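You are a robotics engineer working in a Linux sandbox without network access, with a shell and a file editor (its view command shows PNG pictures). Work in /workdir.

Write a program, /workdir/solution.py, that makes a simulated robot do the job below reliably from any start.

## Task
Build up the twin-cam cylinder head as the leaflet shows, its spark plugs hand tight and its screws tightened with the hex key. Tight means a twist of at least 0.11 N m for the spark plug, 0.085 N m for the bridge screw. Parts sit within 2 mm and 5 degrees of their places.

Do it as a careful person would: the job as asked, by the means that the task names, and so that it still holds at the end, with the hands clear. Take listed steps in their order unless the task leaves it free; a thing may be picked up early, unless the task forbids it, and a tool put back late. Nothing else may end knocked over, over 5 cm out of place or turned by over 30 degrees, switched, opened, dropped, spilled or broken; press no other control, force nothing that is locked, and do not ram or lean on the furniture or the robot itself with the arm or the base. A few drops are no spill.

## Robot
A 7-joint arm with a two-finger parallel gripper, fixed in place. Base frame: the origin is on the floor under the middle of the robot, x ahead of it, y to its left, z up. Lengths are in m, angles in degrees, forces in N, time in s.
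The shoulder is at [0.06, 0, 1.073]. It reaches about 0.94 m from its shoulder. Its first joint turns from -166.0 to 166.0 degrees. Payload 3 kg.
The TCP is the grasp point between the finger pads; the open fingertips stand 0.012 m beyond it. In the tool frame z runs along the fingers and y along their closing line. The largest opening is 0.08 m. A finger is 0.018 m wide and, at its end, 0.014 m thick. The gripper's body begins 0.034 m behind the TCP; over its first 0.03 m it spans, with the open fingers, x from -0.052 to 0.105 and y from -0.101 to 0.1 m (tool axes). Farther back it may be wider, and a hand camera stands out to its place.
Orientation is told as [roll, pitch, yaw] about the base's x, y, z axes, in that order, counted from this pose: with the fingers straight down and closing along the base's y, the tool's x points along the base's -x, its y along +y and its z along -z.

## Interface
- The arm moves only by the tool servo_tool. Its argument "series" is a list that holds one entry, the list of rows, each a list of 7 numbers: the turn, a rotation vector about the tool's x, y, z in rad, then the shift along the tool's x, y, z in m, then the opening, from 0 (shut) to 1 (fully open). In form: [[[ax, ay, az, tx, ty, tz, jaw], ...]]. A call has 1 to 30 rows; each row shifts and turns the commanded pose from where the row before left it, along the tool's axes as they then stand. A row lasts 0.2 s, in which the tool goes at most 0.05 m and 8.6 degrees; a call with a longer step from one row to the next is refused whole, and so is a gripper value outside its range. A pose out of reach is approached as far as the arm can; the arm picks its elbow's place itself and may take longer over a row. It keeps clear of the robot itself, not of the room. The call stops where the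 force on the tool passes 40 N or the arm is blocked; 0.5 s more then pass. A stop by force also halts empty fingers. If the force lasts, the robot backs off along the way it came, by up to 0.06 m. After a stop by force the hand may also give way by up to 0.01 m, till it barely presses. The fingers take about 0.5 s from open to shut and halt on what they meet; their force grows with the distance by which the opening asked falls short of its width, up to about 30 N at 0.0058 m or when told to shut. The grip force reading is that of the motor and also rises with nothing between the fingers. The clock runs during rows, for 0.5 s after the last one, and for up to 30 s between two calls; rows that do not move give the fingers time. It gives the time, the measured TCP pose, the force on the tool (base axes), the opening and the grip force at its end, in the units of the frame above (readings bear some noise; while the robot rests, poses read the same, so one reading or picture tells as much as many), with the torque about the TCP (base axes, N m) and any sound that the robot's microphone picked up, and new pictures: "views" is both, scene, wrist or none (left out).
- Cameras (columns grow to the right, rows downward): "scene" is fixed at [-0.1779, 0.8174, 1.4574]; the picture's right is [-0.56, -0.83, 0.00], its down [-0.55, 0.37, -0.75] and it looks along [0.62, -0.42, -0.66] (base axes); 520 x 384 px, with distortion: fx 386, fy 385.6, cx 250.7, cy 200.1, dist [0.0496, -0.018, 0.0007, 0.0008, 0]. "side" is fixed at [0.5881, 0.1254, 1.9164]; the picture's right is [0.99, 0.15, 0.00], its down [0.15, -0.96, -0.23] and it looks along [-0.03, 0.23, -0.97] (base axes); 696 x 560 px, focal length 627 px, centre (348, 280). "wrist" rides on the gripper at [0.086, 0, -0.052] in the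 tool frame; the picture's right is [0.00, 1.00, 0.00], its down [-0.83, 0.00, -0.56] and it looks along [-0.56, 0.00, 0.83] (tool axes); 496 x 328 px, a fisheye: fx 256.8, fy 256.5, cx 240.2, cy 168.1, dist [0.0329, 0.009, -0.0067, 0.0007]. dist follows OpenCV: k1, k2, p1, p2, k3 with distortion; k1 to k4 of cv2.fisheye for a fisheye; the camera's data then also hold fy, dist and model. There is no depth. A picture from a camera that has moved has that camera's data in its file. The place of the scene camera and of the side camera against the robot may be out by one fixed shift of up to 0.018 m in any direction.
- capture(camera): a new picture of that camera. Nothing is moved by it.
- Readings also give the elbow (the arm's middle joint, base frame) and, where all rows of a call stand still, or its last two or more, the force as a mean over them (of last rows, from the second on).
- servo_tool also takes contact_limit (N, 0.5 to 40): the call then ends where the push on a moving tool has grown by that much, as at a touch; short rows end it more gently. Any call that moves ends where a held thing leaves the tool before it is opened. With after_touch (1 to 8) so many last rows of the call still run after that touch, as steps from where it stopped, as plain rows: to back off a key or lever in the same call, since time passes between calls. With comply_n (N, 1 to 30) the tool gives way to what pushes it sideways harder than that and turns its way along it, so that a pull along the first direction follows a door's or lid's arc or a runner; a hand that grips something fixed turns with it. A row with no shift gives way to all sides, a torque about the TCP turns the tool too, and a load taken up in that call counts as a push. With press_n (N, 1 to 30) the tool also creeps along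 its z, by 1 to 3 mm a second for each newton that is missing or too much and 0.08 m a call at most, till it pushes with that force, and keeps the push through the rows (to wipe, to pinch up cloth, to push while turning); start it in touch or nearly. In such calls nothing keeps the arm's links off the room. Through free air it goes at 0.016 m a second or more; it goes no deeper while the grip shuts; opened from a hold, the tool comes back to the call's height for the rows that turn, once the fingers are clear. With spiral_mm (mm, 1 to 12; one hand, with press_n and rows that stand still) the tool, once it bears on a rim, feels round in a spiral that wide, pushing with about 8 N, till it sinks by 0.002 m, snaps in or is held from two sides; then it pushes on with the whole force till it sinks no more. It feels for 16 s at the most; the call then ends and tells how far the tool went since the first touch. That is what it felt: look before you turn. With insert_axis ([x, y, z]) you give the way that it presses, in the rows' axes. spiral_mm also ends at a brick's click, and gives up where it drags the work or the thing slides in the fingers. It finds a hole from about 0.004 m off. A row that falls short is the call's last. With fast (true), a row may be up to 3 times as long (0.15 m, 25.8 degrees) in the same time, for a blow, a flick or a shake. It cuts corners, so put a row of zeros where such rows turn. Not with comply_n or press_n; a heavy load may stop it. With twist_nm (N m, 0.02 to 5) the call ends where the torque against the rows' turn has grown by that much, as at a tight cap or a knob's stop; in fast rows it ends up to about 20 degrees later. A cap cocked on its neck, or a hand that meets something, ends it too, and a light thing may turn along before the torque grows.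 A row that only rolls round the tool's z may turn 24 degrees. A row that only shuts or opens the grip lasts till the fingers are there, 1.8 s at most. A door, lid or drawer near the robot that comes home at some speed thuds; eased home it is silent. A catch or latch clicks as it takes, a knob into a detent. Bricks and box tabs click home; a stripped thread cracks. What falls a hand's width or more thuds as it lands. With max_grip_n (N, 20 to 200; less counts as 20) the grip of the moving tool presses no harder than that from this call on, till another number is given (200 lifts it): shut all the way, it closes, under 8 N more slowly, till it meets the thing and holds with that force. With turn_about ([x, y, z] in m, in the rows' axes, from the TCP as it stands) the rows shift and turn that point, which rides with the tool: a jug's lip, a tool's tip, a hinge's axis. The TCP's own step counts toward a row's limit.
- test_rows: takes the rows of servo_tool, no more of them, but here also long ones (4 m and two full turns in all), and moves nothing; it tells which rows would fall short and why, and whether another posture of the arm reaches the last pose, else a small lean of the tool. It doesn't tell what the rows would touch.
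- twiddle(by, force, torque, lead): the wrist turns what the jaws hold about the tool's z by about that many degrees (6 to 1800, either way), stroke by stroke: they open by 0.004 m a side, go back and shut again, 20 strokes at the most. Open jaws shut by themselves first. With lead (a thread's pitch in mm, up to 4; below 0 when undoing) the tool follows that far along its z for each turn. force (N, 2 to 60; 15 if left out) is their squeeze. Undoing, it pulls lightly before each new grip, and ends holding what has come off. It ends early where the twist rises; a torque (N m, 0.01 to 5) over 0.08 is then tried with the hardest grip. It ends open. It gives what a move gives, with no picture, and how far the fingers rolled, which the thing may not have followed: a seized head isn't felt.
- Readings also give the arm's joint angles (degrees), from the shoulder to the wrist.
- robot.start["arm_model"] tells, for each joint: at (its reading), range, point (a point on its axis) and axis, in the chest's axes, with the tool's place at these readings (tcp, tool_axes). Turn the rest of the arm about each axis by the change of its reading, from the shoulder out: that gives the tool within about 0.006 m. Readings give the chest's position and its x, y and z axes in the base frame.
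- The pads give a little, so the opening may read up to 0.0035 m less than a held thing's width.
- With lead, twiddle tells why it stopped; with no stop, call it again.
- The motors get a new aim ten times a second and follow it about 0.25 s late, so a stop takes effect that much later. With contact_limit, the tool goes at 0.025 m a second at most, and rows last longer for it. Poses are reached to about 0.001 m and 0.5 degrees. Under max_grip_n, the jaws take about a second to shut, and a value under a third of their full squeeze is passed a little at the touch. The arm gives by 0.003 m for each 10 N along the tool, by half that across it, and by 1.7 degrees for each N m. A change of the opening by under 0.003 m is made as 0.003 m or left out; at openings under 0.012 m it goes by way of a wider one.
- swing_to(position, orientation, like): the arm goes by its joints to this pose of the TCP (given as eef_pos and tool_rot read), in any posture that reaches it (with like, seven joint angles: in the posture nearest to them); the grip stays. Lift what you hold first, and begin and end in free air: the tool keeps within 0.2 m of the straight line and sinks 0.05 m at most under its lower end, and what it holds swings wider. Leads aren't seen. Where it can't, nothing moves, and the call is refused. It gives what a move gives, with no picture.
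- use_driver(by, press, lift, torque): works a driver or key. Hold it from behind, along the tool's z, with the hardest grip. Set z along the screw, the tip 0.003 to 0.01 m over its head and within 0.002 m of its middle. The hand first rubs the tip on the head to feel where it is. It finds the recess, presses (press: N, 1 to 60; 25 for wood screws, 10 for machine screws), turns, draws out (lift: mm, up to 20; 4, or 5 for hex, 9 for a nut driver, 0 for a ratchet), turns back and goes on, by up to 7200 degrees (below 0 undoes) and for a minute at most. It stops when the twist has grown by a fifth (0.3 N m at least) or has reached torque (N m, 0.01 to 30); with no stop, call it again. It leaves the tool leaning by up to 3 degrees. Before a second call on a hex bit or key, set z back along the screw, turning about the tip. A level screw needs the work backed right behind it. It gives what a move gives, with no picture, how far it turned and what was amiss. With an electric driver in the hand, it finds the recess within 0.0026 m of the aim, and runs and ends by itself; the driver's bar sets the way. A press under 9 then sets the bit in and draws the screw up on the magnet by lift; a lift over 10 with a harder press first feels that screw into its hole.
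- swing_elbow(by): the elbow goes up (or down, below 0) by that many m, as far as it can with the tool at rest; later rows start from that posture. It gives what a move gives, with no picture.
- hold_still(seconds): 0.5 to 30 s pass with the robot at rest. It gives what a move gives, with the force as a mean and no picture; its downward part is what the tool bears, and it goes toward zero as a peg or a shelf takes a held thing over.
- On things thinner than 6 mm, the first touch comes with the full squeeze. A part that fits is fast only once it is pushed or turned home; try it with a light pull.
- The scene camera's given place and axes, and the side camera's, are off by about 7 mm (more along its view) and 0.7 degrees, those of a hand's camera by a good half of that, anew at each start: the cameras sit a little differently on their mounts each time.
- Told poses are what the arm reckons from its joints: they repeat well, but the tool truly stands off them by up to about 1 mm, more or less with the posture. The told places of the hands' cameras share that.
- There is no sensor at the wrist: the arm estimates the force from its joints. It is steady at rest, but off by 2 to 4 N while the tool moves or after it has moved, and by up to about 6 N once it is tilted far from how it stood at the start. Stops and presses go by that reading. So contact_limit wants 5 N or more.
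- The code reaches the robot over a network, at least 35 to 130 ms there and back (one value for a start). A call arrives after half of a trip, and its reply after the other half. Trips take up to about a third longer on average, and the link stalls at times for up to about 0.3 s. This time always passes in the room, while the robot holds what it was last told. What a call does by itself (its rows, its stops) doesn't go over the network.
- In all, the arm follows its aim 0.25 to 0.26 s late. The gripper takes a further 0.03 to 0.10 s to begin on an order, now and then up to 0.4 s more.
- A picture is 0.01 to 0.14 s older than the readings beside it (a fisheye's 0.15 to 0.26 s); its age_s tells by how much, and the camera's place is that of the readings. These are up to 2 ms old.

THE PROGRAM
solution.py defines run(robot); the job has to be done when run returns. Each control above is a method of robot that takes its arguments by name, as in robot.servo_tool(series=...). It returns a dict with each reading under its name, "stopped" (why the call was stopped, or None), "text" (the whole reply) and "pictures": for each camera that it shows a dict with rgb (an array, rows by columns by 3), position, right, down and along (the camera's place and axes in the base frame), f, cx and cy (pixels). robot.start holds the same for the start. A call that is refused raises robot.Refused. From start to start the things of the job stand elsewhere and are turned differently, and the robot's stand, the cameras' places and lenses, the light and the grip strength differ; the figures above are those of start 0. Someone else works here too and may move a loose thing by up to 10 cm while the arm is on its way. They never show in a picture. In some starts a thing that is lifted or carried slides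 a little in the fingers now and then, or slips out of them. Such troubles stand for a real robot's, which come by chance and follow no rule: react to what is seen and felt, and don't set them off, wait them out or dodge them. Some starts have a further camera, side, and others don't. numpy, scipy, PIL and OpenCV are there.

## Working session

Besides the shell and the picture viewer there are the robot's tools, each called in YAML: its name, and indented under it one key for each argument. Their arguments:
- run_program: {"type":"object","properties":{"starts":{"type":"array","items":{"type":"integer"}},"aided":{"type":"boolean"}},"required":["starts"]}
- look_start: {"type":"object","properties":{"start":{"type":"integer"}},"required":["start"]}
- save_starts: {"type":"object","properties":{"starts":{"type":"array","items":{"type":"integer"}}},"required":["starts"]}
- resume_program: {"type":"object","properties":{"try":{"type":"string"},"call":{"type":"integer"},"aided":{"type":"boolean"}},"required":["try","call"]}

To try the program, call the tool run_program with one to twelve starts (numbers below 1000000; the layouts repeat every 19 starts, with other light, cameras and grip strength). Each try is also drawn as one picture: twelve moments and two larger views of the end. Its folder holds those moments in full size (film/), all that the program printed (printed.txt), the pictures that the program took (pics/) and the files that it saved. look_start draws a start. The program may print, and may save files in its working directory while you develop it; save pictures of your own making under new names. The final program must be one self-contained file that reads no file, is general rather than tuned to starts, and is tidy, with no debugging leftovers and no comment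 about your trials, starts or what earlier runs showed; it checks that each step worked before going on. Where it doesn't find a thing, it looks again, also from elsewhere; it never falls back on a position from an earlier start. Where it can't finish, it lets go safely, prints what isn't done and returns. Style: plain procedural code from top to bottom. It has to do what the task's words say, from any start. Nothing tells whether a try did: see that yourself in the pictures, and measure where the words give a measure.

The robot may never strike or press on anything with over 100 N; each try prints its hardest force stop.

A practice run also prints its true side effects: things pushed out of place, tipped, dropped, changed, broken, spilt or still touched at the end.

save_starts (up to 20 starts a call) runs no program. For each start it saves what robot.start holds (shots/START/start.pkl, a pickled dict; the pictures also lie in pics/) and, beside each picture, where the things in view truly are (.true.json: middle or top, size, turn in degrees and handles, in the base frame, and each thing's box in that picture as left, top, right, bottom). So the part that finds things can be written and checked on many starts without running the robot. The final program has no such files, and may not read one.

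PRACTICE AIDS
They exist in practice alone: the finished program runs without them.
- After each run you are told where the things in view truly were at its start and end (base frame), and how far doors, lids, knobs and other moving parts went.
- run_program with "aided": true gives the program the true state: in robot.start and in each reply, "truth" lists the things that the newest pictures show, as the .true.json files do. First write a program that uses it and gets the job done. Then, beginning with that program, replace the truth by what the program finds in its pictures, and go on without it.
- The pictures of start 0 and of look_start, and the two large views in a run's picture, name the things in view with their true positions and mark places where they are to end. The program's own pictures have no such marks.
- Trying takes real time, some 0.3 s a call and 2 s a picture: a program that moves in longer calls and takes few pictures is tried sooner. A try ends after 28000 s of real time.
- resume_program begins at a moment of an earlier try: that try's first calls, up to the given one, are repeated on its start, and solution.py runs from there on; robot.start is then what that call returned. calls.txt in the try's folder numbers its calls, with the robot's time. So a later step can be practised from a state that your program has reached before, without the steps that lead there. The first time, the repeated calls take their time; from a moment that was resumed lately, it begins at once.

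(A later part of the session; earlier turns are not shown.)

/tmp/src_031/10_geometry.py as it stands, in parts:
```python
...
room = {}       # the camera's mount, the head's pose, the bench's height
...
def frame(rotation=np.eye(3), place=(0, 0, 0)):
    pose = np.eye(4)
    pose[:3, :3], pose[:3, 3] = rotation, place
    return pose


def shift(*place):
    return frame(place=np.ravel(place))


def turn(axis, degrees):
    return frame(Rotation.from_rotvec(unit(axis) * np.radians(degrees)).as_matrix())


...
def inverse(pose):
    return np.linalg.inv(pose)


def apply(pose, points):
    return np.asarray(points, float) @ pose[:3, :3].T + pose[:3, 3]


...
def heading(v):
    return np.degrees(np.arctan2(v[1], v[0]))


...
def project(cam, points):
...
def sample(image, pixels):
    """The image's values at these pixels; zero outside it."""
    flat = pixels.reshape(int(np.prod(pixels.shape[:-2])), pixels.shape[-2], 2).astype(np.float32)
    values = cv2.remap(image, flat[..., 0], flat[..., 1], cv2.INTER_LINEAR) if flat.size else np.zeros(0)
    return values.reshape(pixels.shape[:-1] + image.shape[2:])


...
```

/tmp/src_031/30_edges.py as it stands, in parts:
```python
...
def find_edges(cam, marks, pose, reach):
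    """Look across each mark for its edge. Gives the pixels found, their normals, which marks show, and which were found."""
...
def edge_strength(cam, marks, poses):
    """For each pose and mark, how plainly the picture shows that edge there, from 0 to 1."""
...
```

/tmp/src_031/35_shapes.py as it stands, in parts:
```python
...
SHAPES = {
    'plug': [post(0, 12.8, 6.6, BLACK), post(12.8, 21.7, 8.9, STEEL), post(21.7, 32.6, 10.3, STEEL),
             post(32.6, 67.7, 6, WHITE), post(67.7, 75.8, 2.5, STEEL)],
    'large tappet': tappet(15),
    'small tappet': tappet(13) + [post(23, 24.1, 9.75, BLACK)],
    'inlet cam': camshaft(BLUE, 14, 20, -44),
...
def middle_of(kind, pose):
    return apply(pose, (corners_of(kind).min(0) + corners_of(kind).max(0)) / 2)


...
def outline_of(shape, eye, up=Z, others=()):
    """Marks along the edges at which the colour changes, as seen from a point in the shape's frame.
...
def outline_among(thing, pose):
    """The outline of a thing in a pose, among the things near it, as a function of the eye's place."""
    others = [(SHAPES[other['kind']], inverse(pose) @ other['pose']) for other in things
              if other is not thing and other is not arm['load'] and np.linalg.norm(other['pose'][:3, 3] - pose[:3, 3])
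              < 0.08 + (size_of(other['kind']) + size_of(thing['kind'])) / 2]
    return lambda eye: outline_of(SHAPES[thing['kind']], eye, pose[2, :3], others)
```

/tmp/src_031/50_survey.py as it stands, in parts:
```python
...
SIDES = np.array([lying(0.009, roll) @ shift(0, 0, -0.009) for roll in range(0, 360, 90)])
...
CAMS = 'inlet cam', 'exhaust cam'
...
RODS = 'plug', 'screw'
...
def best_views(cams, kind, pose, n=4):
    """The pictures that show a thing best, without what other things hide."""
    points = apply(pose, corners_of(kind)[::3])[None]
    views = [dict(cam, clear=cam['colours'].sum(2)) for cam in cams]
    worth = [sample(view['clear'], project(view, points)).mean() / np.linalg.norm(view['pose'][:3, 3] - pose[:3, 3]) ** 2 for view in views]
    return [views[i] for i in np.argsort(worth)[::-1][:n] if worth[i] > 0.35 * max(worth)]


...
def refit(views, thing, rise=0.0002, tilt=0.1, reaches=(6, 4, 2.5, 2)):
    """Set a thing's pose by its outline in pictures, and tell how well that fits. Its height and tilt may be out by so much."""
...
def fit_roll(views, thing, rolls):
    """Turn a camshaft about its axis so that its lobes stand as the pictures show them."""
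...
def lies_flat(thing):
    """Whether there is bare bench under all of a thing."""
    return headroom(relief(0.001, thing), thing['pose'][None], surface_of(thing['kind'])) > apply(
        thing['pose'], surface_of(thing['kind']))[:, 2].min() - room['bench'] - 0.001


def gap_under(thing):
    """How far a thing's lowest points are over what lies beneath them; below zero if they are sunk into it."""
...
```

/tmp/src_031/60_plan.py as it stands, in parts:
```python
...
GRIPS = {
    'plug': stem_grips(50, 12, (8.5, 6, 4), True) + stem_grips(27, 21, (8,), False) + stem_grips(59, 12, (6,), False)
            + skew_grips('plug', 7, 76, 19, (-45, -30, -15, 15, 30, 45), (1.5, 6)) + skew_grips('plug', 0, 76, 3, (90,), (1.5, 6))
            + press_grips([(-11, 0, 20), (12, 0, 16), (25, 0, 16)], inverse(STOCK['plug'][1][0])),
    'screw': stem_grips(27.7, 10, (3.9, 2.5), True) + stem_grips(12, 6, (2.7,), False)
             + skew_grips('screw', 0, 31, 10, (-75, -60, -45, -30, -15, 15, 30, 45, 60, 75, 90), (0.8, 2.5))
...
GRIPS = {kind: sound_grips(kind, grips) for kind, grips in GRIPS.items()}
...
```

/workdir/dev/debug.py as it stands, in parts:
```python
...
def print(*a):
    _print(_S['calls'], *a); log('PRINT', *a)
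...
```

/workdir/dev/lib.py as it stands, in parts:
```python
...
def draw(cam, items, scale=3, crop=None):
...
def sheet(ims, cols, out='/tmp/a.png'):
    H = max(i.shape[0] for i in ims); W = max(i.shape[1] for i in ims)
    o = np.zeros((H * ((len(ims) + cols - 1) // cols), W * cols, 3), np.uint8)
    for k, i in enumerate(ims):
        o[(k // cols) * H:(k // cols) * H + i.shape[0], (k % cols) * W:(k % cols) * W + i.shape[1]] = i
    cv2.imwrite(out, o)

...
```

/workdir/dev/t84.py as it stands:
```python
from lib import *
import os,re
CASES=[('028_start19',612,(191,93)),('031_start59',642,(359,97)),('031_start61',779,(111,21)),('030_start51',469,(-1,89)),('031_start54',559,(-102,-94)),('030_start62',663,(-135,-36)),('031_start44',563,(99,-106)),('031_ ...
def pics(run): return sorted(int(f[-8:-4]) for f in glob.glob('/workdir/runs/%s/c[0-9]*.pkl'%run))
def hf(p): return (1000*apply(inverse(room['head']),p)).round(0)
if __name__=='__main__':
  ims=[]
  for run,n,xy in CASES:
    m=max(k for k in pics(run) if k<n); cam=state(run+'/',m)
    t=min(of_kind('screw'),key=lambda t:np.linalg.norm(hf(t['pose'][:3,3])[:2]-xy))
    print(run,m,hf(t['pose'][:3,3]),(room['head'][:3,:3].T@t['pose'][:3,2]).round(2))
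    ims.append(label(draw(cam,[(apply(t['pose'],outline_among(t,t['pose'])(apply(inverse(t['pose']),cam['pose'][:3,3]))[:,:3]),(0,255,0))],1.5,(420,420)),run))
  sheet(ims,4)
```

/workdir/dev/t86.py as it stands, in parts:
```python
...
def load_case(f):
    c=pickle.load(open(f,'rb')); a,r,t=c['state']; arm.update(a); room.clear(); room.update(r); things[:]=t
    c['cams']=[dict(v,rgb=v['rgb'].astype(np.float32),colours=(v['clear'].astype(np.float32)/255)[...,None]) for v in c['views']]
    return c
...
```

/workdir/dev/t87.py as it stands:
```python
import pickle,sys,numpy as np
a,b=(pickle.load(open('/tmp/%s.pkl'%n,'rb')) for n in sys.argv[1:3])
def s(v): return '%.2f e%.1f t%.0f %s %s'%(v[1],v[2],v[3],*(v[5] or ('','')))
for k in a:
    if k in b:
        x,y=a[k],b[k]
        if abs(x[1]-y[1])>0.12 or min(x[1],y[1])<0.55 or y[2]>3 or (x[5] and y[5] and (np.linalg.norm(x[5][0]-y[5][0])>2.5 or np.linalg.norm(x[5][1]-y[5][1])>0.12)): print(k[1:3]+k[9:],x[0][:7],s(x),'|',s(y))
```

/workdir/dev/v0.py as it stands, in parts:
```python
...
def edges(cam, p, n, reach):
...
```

View /tmp/a.png

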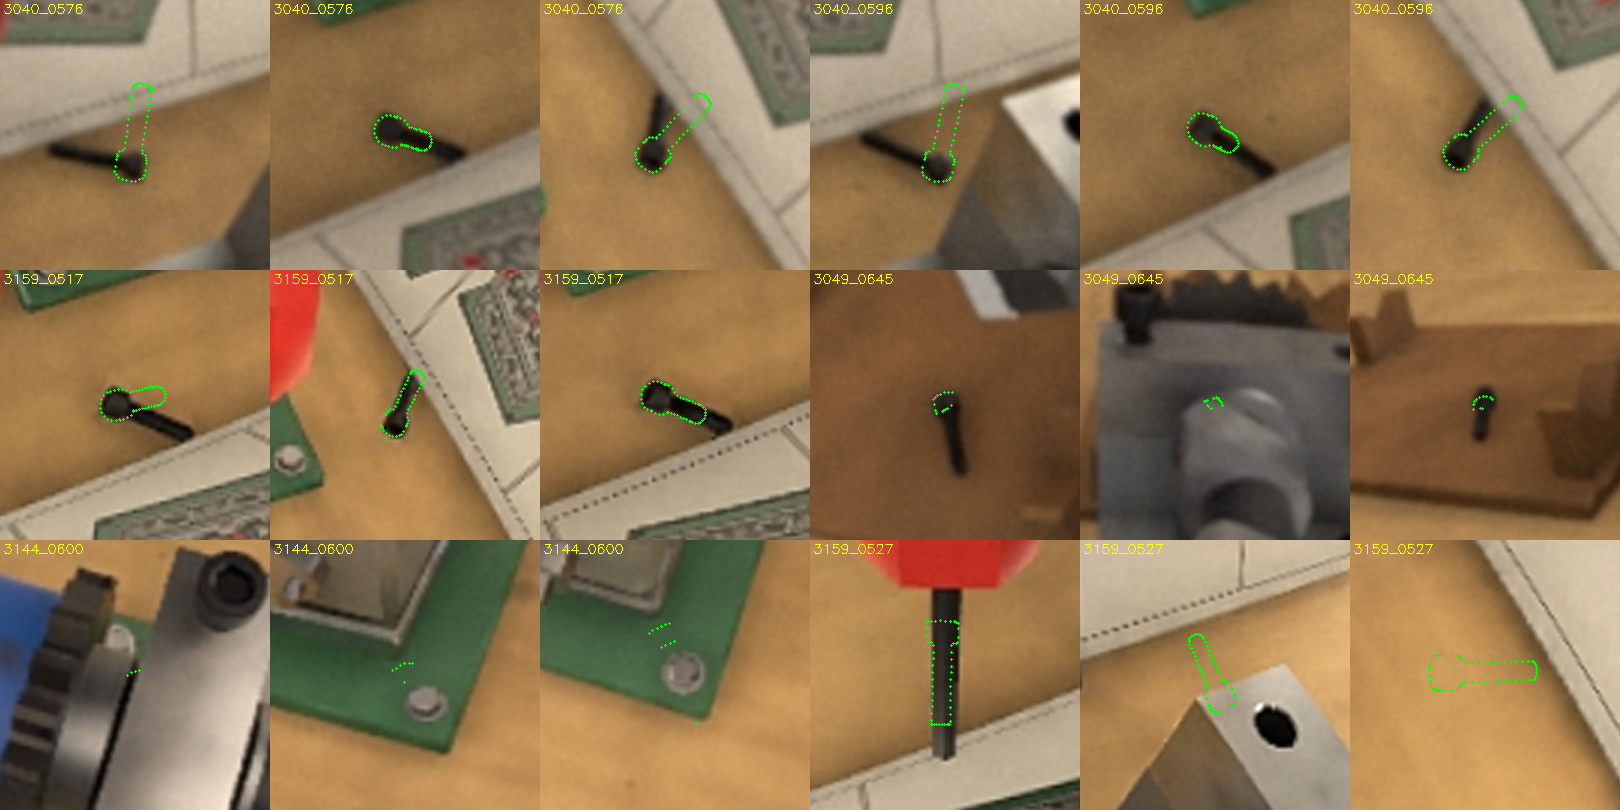

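```bash
cd /workdir/dev; export OMP_NUM_THREADS=1 OPENBLAS_NUM_THREADS=1; sed -n 1,200p ../src/10_geometry.py | grep -A6 "^def grid\|^def sample\|^def shift\|^def turn\|^def project" | head -70; cat > n2.py <<'E'
def own_outline(view, thing):
    return outline_of(SHAPES[thing['kind']], apply(inverse(thing['pose']), view['pose'][:3, 3]), thing['pose'][2, :3])


def rough_fit(views, thing):
    """Shift a thing's pose, and tip that of a lying rod, to where its outline lies on the strongest edges."""
    kind, pose = thing['kind'], thing['pose']
    middle, rod = shift(middle_of(kind, pose)), kind in RODS and abs(pose[2, 2]) < 0.5
    tipped = [middle @ turn(pose[:3, 1], tip) @ inverse(middle) @ pose for tip in ((0, -15, 15) if rod else (0,))]
    steps = np.mgrid[-7.5:8:1.5, -7.5:8:1.5, -3:np.clip(3 - 1000 * gap_under(thing), 7, 24):1.5].reshape(3, -1).T / 1000
    poses = np.repeat(tipped, len(steps), 0)
    poses[:, :3, 3] += np.tile(steps, (len(tipped), 1))
    outlines = [own_outline(view, thing) for view in views]
    thing['pose'] = poses[np.argmax(sum(edge_strength(view, marks[::1 + len(marks) // 80], poses).mean(1) for view, marks in zip(views, outlines)))]


def shown(views, thing):
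    """One if the pictures show enough of a thing's outline, and less if it is mostly hidden."""
    outline, pose = outline_among(thing, thing['pose']), thing['pose']
    marks = [outline(apply(inverse(pose), view['pose'][:3, 3])) for view in views]
    seen = sum(sample(view['clear'], project(view, apply(pose, some[None, :, :3]))).sum() for view, some in zip(views, marks) if len(some))
    return min(1, seen / sum(len(own_outline(view, thing)) for view in views) / 0.5)


def locate(views, thing):
    """A thing's exact pose from several pictures, and how well its outline fits."""
    kind, first = thing['kind'], thing['pose']
    if kind not in GRIPS:
        return refit(views, thing)
    if kind == 'bridge' and abs(first[2, 1]) < 0.5:
        first = thing['pose'] = max(first @ SIDES, key=lambda pose: refit(views, dict(thing, pose=pose), reaches=(9, 6, 4, 2)))
    tries = []
    for coarse in (False, True):
        thing['pose'] = first
        if coarse:
            rough_fit(views, thing)
        tries.append((refit(views, thing, 0.003, 6, (9, 6, 4, 2.5, 2)[coarse:]) * shown(views, thing), thing['pose']))
        if tries[-1][0] > 0.8:
            break
    share, thing['pose'] = max(tries, key=lambda item: item[0])
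    if kind in CAMS:
        fit_roll(views, thing, range(0, 360, 20))
    if kind in CAMS or kind == 'key' and first[2, 2] > 0.9:
        return refit(views, thing, 0.001, 3)
    start, end = (middle_of(kind, pose) * [1, 1, 0] for pose in (first, thing['pose']))
    flat = dict(thing, pose=shift(end) @ turn(Z, heading((thing['pose'] @ inverse(first))[:3, 0])) @ shift(-start) @ first)
    flat_share = refit(views, flat) * shown(views, flat)
    on_end = kind == 'screw' and first[2, 2] < -0.9
    if flat_share > share - 0.15 or abs(gap_under(thing)) > 0.003 or on_end:
        share, thing['pose'] = flat_share, flat['pose']
    return 0.0 if on_end and not lies_flat(thing) else share
E
(NEW=n2.py timeout 570 python3 t86.py n2a 030 > /tmp/o1.txt 2>&1 &); NEW=n2.py timeout 570 python3 t86.py n2b 031; echo; sleep 15; cat /tmp/o1.txt;  (python3 t87.py n1 n2a; python3 t87.py n1 n2b) | sed 's/  */ /g; s/\[ /[/g; s/\. / /g; s/\.\]/]/g'
```

```text
def shift(*place):
    return frame(place=np.ravel(place))


def turn(axis, degrees):
    return frame(Rotation.from_rotvec(unit(axis) * np.radians(degrees)).as_matrix())


def nudge(x):
    """The pose of a shift x[:3] and a rotation vector x[3:6] (rad)."""
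    return frame(Rotation.from_rotvec(x[3:6]).as_matrix(), x[:3])
--
def project(cam, points):
    q = apply(inverse(cam['pose']), points)
    k, r = cam['dist'], np.hypot(q[..., 0], q[..., 1]) + 1e-12
    if cam['fisheye']:
        t = np.minimum(np.arctan2(r, q[..., 2]), 1.45)
        bent = t * (1 + k[0] * t ** 2 + k[1] * t ** 4 + k[2] * t ** 6 + k[3] * t ** 8)
    else:
--
def sample(image, pixels):
    """The image's values at these pixels; zero outside it."""
    flat = pixels.reshape(int(np.prod(pixels.shape[:-2])), pixels.shape[-2], 2).astype(np.float32)
    values = cv2.remap(image, flat[..., 0], flat[..., 1], cv2.INTER_LINEAR) if flat.size else np.zeros(0)
    return values.reshape(pixels.shape[:-1] + image.shape[2:])


def grid(half_x, half_y, step):
    x, y = np.meshgrid(np.arange(-half_x, half_x + step / 2, step), np.arange(-half_y, half_y + step / 2, step))
    return np.stack([x, y, 0 * x], -1)


plug          n  28 share med 0.79 <.45: 0 <.6: 0 | err n 28 med 0.7 >2: 2 >4: 0 | tilt>6: 0 | t 0.32
screw         n  92 share med 0.95 <.45: 5 <.6: 6 | err n 44 med 1.6 >2: 10 >4: 0 | tilt>6: 0 | t 0.18
large tappet  n   6 share med 0.88 <.45: 0 <.6: 0 | err n 6 med 0.7 >2: 0 >4: 0 | tilt>6: 1 | t 0.15
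small tappet  n  11 share med 0.83 <.45: 0 <.6: 0 | err n 11 med 0.8 >2: 1 >4: 0 | tilt>6: 0 | t 0.24
inlet cam     n   6 share med 0.68 <.45: 2 <.6: 2 | err n 4 med 0.5 >2: 0 >4: 0 | tilt>6: 0 | t 4.61
bridge        n  18 share med 0.99 <.45: 2 <.6: 2 | err n 16 med 0.9 >2: 3 >4: 0 | tilt>6: 0 | t 1.93
key           n   5 share med 0.83 <.45: 1 <.6: 1 | err n 0 med 0.0 >2: 0 >4: 0 | tilt>6: 0 | t 0.35

plug          n  27 share med 0.78 <.45: 0 <.6: 0 | err n 27 med 0.9 >2: 0 >4: 0 | tilt>6: 0 | t 0.36
screw         n  76 share med 0.92 <.45: 5 <.6: 5 | err n 40 med 0.8 >2: 1 >4: 0 | tilt>6: 1 | t 0.15
large tappet  n   3 share med 0.87 <.45: 0 <.6: 0 | err n 3 med 0.5 >2: 0 >4: 0 | tilt>6: 0 | t 0.24
small tappet  n   5 share med 0.85 <.45: 0 <.6: 0 | err n 5 med 0.3 >2: 0 >4: 0 | tilt>6: 0 | t 0.20
inlet cam     n   2 share med 0.71 <.45: 0 <.6: 0 | err n 2 med 0.8 >2: 0 >4: 0 | tilt>6: 0 | t 8.06
exhaust cam   n   1 share med 0.71 <.45: 0 <.6: 0 | err n 1 med 1.6 >2: 0 >4: 0 | tilt>6: 0 | t 1.77
bridge        n   9 share med 0.99 <.45: 0 <.6: 0 | err n 9 med 0.9 >2: 0 >4: 0 | tilt>6: 0 | t 2.10
key           n   1 share med 0.72 <.45: 0 <.6: 0 | err n 0 med 0.0 >2: 0 >4: 0 | tilt>6: 0 | t 0.29
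3040_0576 screw 0.92 enan tnan [115 139 -66] [-0.09 -0.33 -0.94] | 0.37 enan tnan [184 115 -78] [-0.32 -0.94 0.1 ]
3040_0596 screw 0.76 enan tnan [137 133 -65] [-0.16 -0.32 -0.93] | 0.86 enan tnan [128 139 -78] [0.58 -0.81 0.1 ]
3040_0606 screw 0.90 enan tnan [165 140 -66] [-0.13 -0.29 -0.95] | 0.83 enan tnan [155 144 -78] [0.77 -0.64 0.1 ]
3049_0482 screw 0.00 enan tnan | 0.00 enan tnan 
3049_0506 screw 0.00 enan tnan [-115 -90 -67] [-0 0 -1] | 0.00 enan tnan [-113 -101 -67] [-0 -0 -1]
3049_0645 screw 0.48 enan tnan [-245 -38 -78] [-0.4 0.91 0.1 ] | 0.99 enan tnan [-241 -40 -72] [-0.42 0.91 0.04]
3049_0721 screw 0.00 enan tnan | 0.00 enan tnan 
3065_0609 screw 0.20 enan tnan [-506 243 -78] [0.71 0.7 0.1 ] | 0.09 enan tnan [-522 207 -67] [0 0 -1]
3144_0600 screw 0.00 enan tnan [-108 83 -78] [0.7 -0.71 0.1 ] | 0.00 enan tnan [-108 83 -78] [0.7 -0.71 0.1 ]
3145_0443 bridge 0.00 enan tnan | 0.00 enan tnan 
3145_0490 bridge 0.00 enan tnan | 0.00 enan tnan 
3154_0680 key 0.38 enan tnan [400 34 -19] [-0.02 0.04 1 ] | 0.39 enan tnan [400 34 -19] [-0.02 0.04 1 ]
3156_0339 inlet c 0.00 enan tnan | 0.00 enan tnan 
3159_0517 screw 0.80 enan tnan [103 134 -66] [0.08 -0.17 -0.98] | 0.48 enan tnan [104 133 -67] [-0 -0 -1]
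3159_0527 screw 0.24 enan tnan [198 133 -78] [-0.36 -0.93 0.1 ] | 0.25 enan tnan [192 125 -78] [-0.29 -0.95 0.1 ]
3166_0434 inlet c 0.00 enan tnan | 0.00 enan tnan 
3184_0699 screw 1.00 e1.9 t0 [158 -151 -78] [0.04 0.99 0.1 ] | 0.76 e1.9 t0 [158 -151 -78] [0.04 0.99 0.1 ]
3184_0786 screw 0.24 enan tnan [89 -173 -78] [-0.15 -0.98 0.1 ] | 0.24 enan tnan [85 -189 -78] [0.09 0.99 0.1 ]
3184_0815 screw 0.93 e1.1 t0 [162 -161 -78] [0.05 0.99 0.1 ] | 0.79 e1.1 t0 [162 -161 -78] [0.05 0.99 0.1 ]
3184_0904 screw 0.93 e1.2 t0 [162 -161 -78] [0.04 0.99 0.1 ] | 0.63 e1.2 t0 [162 -161 -78] [0.04 0.99 0.1 ]
3184_0923 screw 0.24 enan tnan [88 -161 -78] [0.11 0.99 0.1 ] | 0.25 enan tnan [88 -161 -78] [0.12 0.99 0.1 ]
3184_0946 screw 0.91 e1.4 t0 [161 -161 -78] [0.05 0.99 0.1 ] | 0.75 e1.4 t0 [161 -161 -78] [0.05 0.99 0.1 ]
3184_0967 screw 0.25 enan tnan [90 -150 -67] [0 -0 -1] | 0.26 enan tnan [90 -150 -67] [0 -0 -1]
```

```bash
cd /workdir/dev; export OMP_NUM_THREADS=1 OPENBLAS_NUM_THREADS=1; cat > t89.py <<'E'
from t86 import *
c=load_case('/tmp/cases/031_start54_0680.pkl')
p=c['poses'][0][1]; v=best_views(c['cams'],'key',p); t=dict(kind='key',pose=p)
print(hf(p[:3,3])); lib.rough_fit(v,t); print(hf(t['pose'][:3,3]))
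ims=[]
for r in ((6,4,2.5,2),):
    print(refit(v,t,0.003,6,r),hf(t['pose'][:3,3]),t['pose'][:3,2].round(2))
t['pose']=shift(apply(room['head'],(0.4005,0.0356,0.0311)))@frame(p[:3,:3])
print(refit(v,t,0.003,6,(4,2.5,2)),hf(t['pose'][:3,3]),t['pose'][:3,2].round(2))
for cam in v:
    m=outline_among(t,t['pose'])(apply(inverse(t['pose']),cam['pose'][:3,3])); px,ac,sh,f=find_edges(cam,m,t['pose'],2)
    print(len(m),sh.sum(),f.sum())
    ims.append(draw(dict(cam,rgb=cam['rgb']*(0.6+0.6*cam['clear'][...,None])),[(apply(t['pose'],m[f,:3]),(0,255,0)),(apply(t['pose'],m[~f,:3]),(255,0,255))],3,(540,540)))
sheet(ims,3)
E
NEW=n2.py python3 t89.py
```

```text
[402.  39.  30.]
[400.  35.  27.]
0.3882063882063882 [399.  35.  27.] [0.01 0.04 1.  ]
0.3374384236453202 [402.  37.  30.] [0.05 0.03 1.  ]
122 122 97
157 122 27
159 159 110
```

View /tmp/a.png

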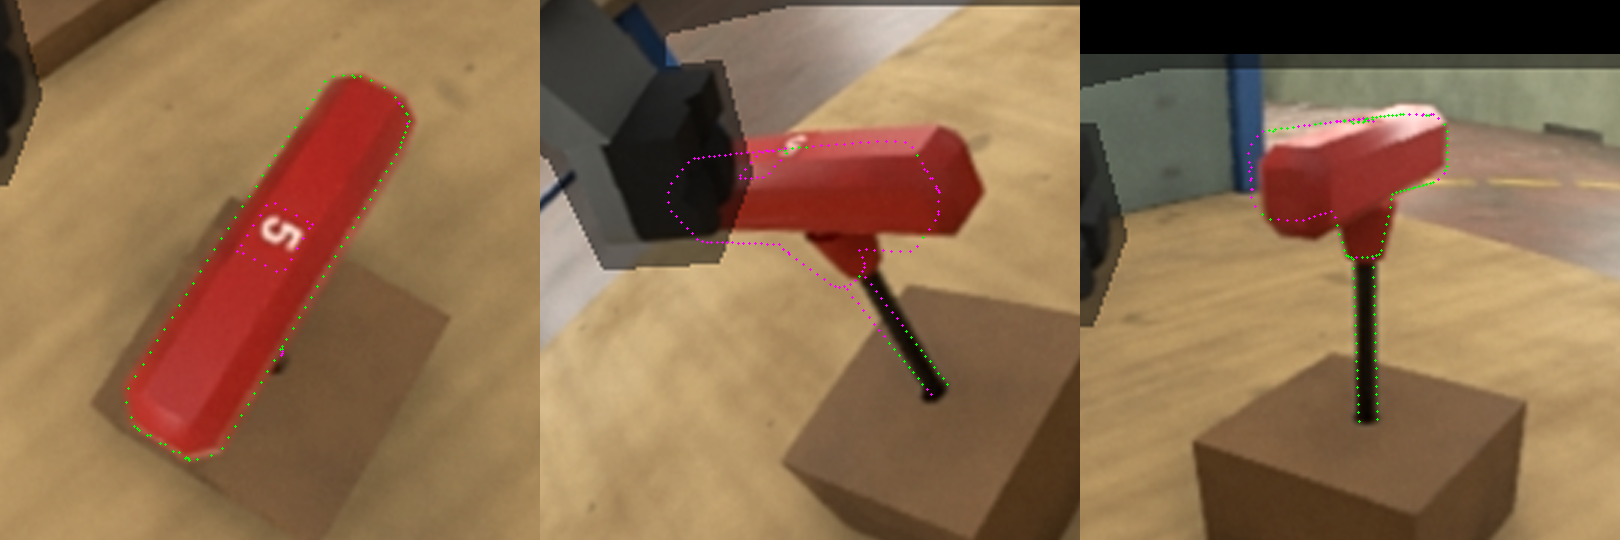

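```bash
cd /workdir; ls; ls src dev; wc -l src/*; diff -r src /tmp/src_031 && echo same
```

```text
__pycache__
dev
pics
runs
shots
solution.py
src
start0
dev:
Z.pkl
base.py
data.py
debug.py
det
det.py
e1.py
e10.py
e11.py
e12.py
e13.py
e14.py
e15.py
e2.py
e3.py
e4.py
e5.py
e6.py
e7.py
e8.py
e9.py
ed.py
exp_key.py
fake.py
fing.py
lg
lib.py
m1.py
meas.py
mk.py
mo.py
mont.py
motion0.py
n1.py
n2.py
near.py
none.py
ortho.py
pl.py
pv.py
room0.pkl
room2.pkl
room4.pkl
room8.pkl
show.py
t1.py
t10.py
t11.py
t12.py
t13.py
t14.py
t15.py
t16.py
t17.py
t18.py
t19.py
t2.py
t20.py
t21.py
t22.py
t23.py
t24.py
t3.py
t30.py
t31.py
t32.py
t33.py
t34.py
t35.py
t36.py
t37.py
t4.py
t40.py
t41.py
t42.py
t43.py
t44.py
t45.py
t46.py
t47.py
t48.py
t49.py
t5.py
t50.py
t51.py
t52.py
t53.py
t54.py
t55.py
t56.py
t57.py
t58.py
t59.py
t6.py
t60.py
t61.py
t62.py
t63.py
t64.py
t65.py
t66.py
t67.py
t68.py
t69.py
t7.py
t70.py
t71.py
t72.py
t73.py
t74.py
t75.py
t76.py
t77.py
t78.py
t79.py
t8.py
t80.py
t81.py
t82.py
t83.py
t84.py
t85.py
t86.py
t87.py
t88.py
t89.py
t9.py
tri.py
truth.py
v0.py
v1.py
v2.py

src:
10_geometry.py
20_arm.py
30_edges.py
35_shapes.py
40_head.py
45_find_head.py
50_survey.py
60_plan.py
65_move.py
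70_handle.py
75_drag.py
80_job.py
   155 src/10_geometry.py
   142 src/20_arm.py
   100 src/30_edges.py
   171 src/35_shapes.py
   135 src/40_head.py
    55 src/45_find_head.py
   263 src/50_survey.py
   253 src/60_plan.py
   127 src/65_move.py
   345 src/70_handle.py
   193 src/75_drag.py
   283 src/80_job.py
  2222 total
same
```

```bash
cd /workdir; cat src/10_geometry* src/20_arm*
```

```text
"""Builds up the twin-cam cylinder head: plugs, tappets, camshafts, bridges, screws.

Lengths are in m and angles in degrees; a pose is a 4 x 4 matrix in the base frame.
"""
import cv2
import numpy as np
from scipy.ndimage import gaussian_filter1d, maximum_filter1d, minimum_filter1d
from scipy.optimize import least_squares
from scipy.spatial import ConvexHull
from scipy.spatial.transform import Rotation

X, Y, Z = np.eye(3)
SHOULDER = np.array([0.06, 0.0, 1.073])
STRETCH = 0.716                 # from the shoulder to the wrist, with the elbow nearly straight

arm = {}        # the robot, its newest readings and its kinematics
room = {}       # the camera's mount, the head's pose, the bench's height
things = []     # what has been found: kind, pose, and whether it is fitted


class Trouble(Exception):
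    """A step did not work out, and may be tried again."""


class Lost(Exception):
    """The job cannot be finished."""


# ---------------------------------------------------------------- poses

def unit(v):
    v = np.asarray(v, float)
    return v / (np.linalg.norm(v, axis=-1, keepdims=True) + 1e-12)


def frame(rotation=np.eye(3), place=(0, 0, 0)):
    pose = np.eye(4)
    pose[:3, :3], pose[:3, 3] = rotation, place
    return pose


def shift(*place):
    return frame(place=np.ravel(place))


def turn(axis, degrees):
    return frame(Rotation.from_rotvec(unit(axis) * np.radians(degrees)).as_matrix())


def nudge(x):
    """The pose of a shift x[:3] and a rotation vector x[3:6] (rad)."""
    return frame(Rotation.from_rotvec(x[3:6]).as_matrix(), x[:3])


def inverse(pose):
    return np.linalg.inv(pose)


def apply(pose, points):
    return np.asarray(points, float) @ pose[:3, :3].T + pose[:3, 3]


def angle(a, b):
    return np.degrees(np.arccos(np.clip((unit(a) * unit(b)).sum(-1), -1, 1)))


def heading(v):
    return np.degrees(np.arctan2(v[1], v[0]))


def wrap(degrees):
    return (degrees + 180) % 360 - 180


def azimuth(place):
    return heading(place - SHOULDER)


def radius(place):
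    return np.linalg.norm((place - SHOULDER)[..., :2], axis=-1)


def apart(a, b):
    """How far two poses differ: m and degrees."""
    d = inverse(a) @ b
    return np.linalg.norm(d[:3, 3]), np.degrees(Rotation.from_matrix(d[:3, :3]).magnitude())


def swing(a, b):
    """The shortest turn that takes direction a to direction b."""
    across = np.cross(a, b)
    return turn(across if np.linalg.norm(across) > 1e-9 else X, angle(a, b))


DOWN = turn(Y, 180)     # the tool with its fingers straight down


def posture(place, spin, lean=0.0):
    """A tool pose: spun from the radial direction, its fingers leaning outward."""
    return shift(place) @ turn(Z, azimuth(place)) @ turn(Y, -lean) @ turn(Z, spin) @ DOWN


# ---------------------------------------------------------------- cameras

def camera(picture):
    axes = np.array([picture['right'], picture['down'], picture['along']], float).T
    return dict(rgb=picture['rgb'].astype(np.float32),
                pose=frame(Rotation.from_matrix(axes).as_matrix(), picture['position']),
                focal=np.array([picture['f'], picture.get('fy', picture['f'])]),
                centre=np.array([picture['cx'], picture['cy']]),
                dist=np.array(picture.get('dist', np.zeros(5)), float),
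                fisheye=picture.get('model') == 'fisheye')


def project(cam, points):
    q = apply(inverse(cam['pose']), points)
    k, r = cam['dist'], np.hypot(q[..., 0], q[..., 1]) + 1e-12
    if cam['fisheye']:
        t = np.minimum(np.arctan2(r, q[..., 2]), 1.45)
        bent = t * (1 + k[0] * t ** 2 + k[1] * t ** 4 + k[2] * t ** 6 + k[3] * t ** 8)
    else:
        t = np.minimum(r / np.maximum(q[..., 2], 1e-6), 1.5)
        bent = t * (1 + k[0] * t ** 2 + k[1] * t ** 4)
    return cam['centre'] + cam['focal'] * q[..., :2] * (bent / r)[..., None]


def rays(cam, pixels):
    u = (np.asarray(pixels, float) - cam['centre']) / cam['focal']
    k, bent = cam['dist'], np.linalg.norm(u, axis=-1) + 1e-12
    t = bent
    for _ in range(8):
        higher = k[2] * t ** 6 + k[3] * t ** 8 if cam['fisheye'] else 0
        t = bent / (1 + k[0] * t ** 2 + k[1] * t ** 4 + higher)
    t = t if cam['fisheye'] else np.arctan(t)
    local = np.concatenate([u * (np.sin(t) / bent)[..., None], np.cos(t)[..., None]], -1)
    return local @ cam['pose'][:3, :3].T


def on_level(cam, pixels, z):
    way, eye = rays(cam, pixels), cam['pose'][:3, 3]
    return eye + way * ((z - eye[2]) / np.minimum(way[..., 2], -1e-3))[..., None]


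def sample(image, pixels):
    """The image's values at these pixels; zero outside it."""
    flat = pixels.reshape(int(np.prod(pixels.shape[:-2])), pixels.shape[-2], 2).astype(np.float32)
    values = cv2.remap(image, flat[..., 0], flat[..., 1], cv2.INTER_LINEAR) if flat.size else np.zeros(0)
    return values.reshape(pixels.shape[:-1] + image.shape[2:])


def grid(half_x, half_y, step):
    x, y = np.meshgrid(np.arange(-half_x, half_x + step / 2, step), np.arange(-half_y, half_y + step / 2, step))
    return np.stack([x, y, 0 * x], -1)


# ---------------------------------------------------------------- the arm

def call(name, **arguments):
    """Use one of the robot's controls and keep its readings."""
    try:
        reply = getattr(arm['robot'], name)(**arguments)
    except arm['robot'].Refused as refusal:
        raise Trouble(refusal)
    take_readings(reply)
    return reply


def take_readings(reply):
    if 'eef_pos' in reply:
        rotation = Rotation.from_euler('xyz', reply['tool_rot'], degrees=True).as_matrix()
        arm.update(pose=frame(rotation, reply['eef_pos']) @ DOWN, opening=reply['opening'],
                   force=np.array(reply['wrist_force']), joints=np.array(reply['joint angles']))


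def chain(joints):
    """Tool poses, joint axes and joint points for rows of joint angles."""
    model = arm['model']
    rotation, offset = np.tile(np.eye(3), (len(joints), 1, 1)), np.tile(arm['chest'], (len(joints), 1))
    axes, points = [], []
    for j in range(7):
        axes.append(rotation @ unit(model['axis'][j]))
        points.append(rotation @ np.array(model['point'][j]) + offset)
        step = Rotation.from_rotvec(axes[j] * np.radians(joints[:, j:j + 1] - model['at'][j])).as_matrix()
        rotation = step @ rotation
        offset = np.einsum('nij,nj->ni', step, offset - points[j]) + points[j]
    poses = np.tile(np.eye(4), (len(joints), 1, 1))
    poses[:, :3, :3] = rotation @ Rotation.from_matrix(np.array(model['tool_axes']).T).as_matrix()
    poses[:, :3, 3] = rotation @ np.array(model['tcp']) + offset
    return poses, np.stack(axes, 1), np.stack(points, 1)


def spin_of(pose):
    """The tool's turn about its own axis, counted from the radial direction, within the last joint's range."""
    upright = swing(pose[:3, 2], -Z) @ pose
    return wrap(heading(-upright[:3, 0]) - azimuth(pose[:3, 3]) - 45) + 45


def solve_joints(poses, seeds=None):
    """Joint angles, elbow up, for each tool pose, and whether the pose is reached well inside the joints' ranges."""
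    poses = np.array(poses)
    low, high = np.array(arm['model']['range']).T + [[7], [-7]]
    high[3], low[3] = 168, 29
    easy = np.array([[azimuth(p[:3, 3]), 30, 0, 105, 0, 50, -spin_of(p)] for p in poses])
    joints = np.clip(easy if seeds is None else seeds, low, high)
    for n in range(45):
        now, axes, points = chain(joints)
        miss = np.concatenate([poses[:, :3, 3] - now[:, :3, 3], 0.2 * Rotation.from_matrix(
            poses[:, :3, :3] @ now[:, :3, :3].transpose(0, 2, 1)).as_rotvec()], 1)
        slope = np.concatenate([np.cross(axes, now[:, None, :3, 3] - points), 0.2 * axes], 2).transpose(0, 2, 1)
        pull = np.radians(easy - joints) * np.array([0.1, 0, 0.3, 0, 0.05, 0, 0]) * (n < 25 and seeds is None)
        free = np.ones_like(joints)
        for _ in range(2):
            used = slope * free[:, None]
            rest = miss - np.einsum('nij,nj->ni', used, pull)
            gain = np.linalg.solve(used @ used.transpose(0, 2, 1) + 2e-4 * np.eye(6), rest[..., None])
            step = np.degrees((used.transpose(0, 2, 1) @ gain)[..., 0] + pull * free)
            free = free * ~(((joints <= low) & (step < 0)) | ((joints >= high) & (step > 0)))
        step *= np.minimum(1, 15 / (np.abs(step).max(1, keepdims=True) + 1e-9))
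        joints = np.clip(joints + step, low, high)
    return joints, np.linalg.norm(miss, axis=1) < 0.0004


def rows_along(poses, step=0.04, start=None):
    """Rows that take the tool through these poses in straight lines."""
    rows, here = [], arm['pose'] if start is None else start
    for goal in poses:
        spin = Rotation.from_matrix(here[:3, :3].T @ goal[:3, :3]).as_rotvec()
        way = goal[:3, 3] - here[:3, 3]
        n = int(max(1, np.ceil(np.linalg.norm(way) / step), np.ceil(np.degrees(np.linalg.norm(spin)) / 8)))
        for i in range(n):
            axes = here[:3, :3] @ Rotation.from_rotvec(spin * i / n).as_matrix()
            rows.append([*map(float, spin / n), *map(float, axes.T @ way / n), arm['jaw']])
        here = goal
    return rows


def still(n=1):
    return [[0.0] * 6 + [arm['jaw']] for _ in range(n)]


def send(rows, **options):
    for i in range(0, len(rows), 30):
        reply = call('servo_tool', series=[rows[i:i + 30]], **options)
        if reply['stopped']:
            break
    return reply


def move(*poses, step=0.04):
    """Go through free air in straight lines."""
    for way in (poses, poses[-1:]):
        reply = send(rows_along(way, step))
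        off, askew = apart(arm['pose'], poses[-1])
        if reply['stopped'] or off > 0.03:
            break
        if off < 0.004 and askew < 2:
            return
    raise Trouble('the arm did not get there: %s' % reply['stopped'])


def settle(goal, tolerance=0.0004):
    """Come to a pose exactly. The arm ignores very short steps, so it comes in anew from a little above."""
    for _ in range(4):
        off, askew = apart(arm['pose'], goal)
        if off < tolerance and askew < 0.3:
            return
        above = shift(0, 0, 0.004) @ goal
        wide = [above @ turn((1, 1, 1), 1.5)] if askew >= 0.3 else []
        if send(rows_along(wide + [above, goal]) + still())['stopped']:
            raise Trouble('the arm met something')


def set_jaws(opening, **options):
    arm['jaw'] = float(np.clip(opening / 0.08, 0, 1))
    return send(still(3), **options)


def lower(goal, limit=6):
    """Go slowly to a pose, and stop at a touch. Tells how far above that pose the tool ends."""
    for _ in range(2):
        way = arm['pose'][:3, 3] - goal[:3, 3]
        near = shift(way * min(1, 0.008 / np.linalg.norm(way))) @ goal
        rows = rows_along([near], 0.004) if np.linalg.norm(way) > 0.009 else []
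        send(rows + rows_along([goal], 0.0015, near if rows else None), contact_limit=limit)
        short = arm['pose'][2, 3] - goal[2, 3]
        if short < 0.002:
            break
    return short


def push_down(force, rows=None, **options):
    """Press straight down with a force, through some rows or at rest."""
    return send(rows or still(8), press_n=force, insert_axis=(-arm['pose'][2, :3]).tolist(), **options)


def rise(height, way=Z):
    move(shift(height * way) @ arm['pose'], step=0.015)
```

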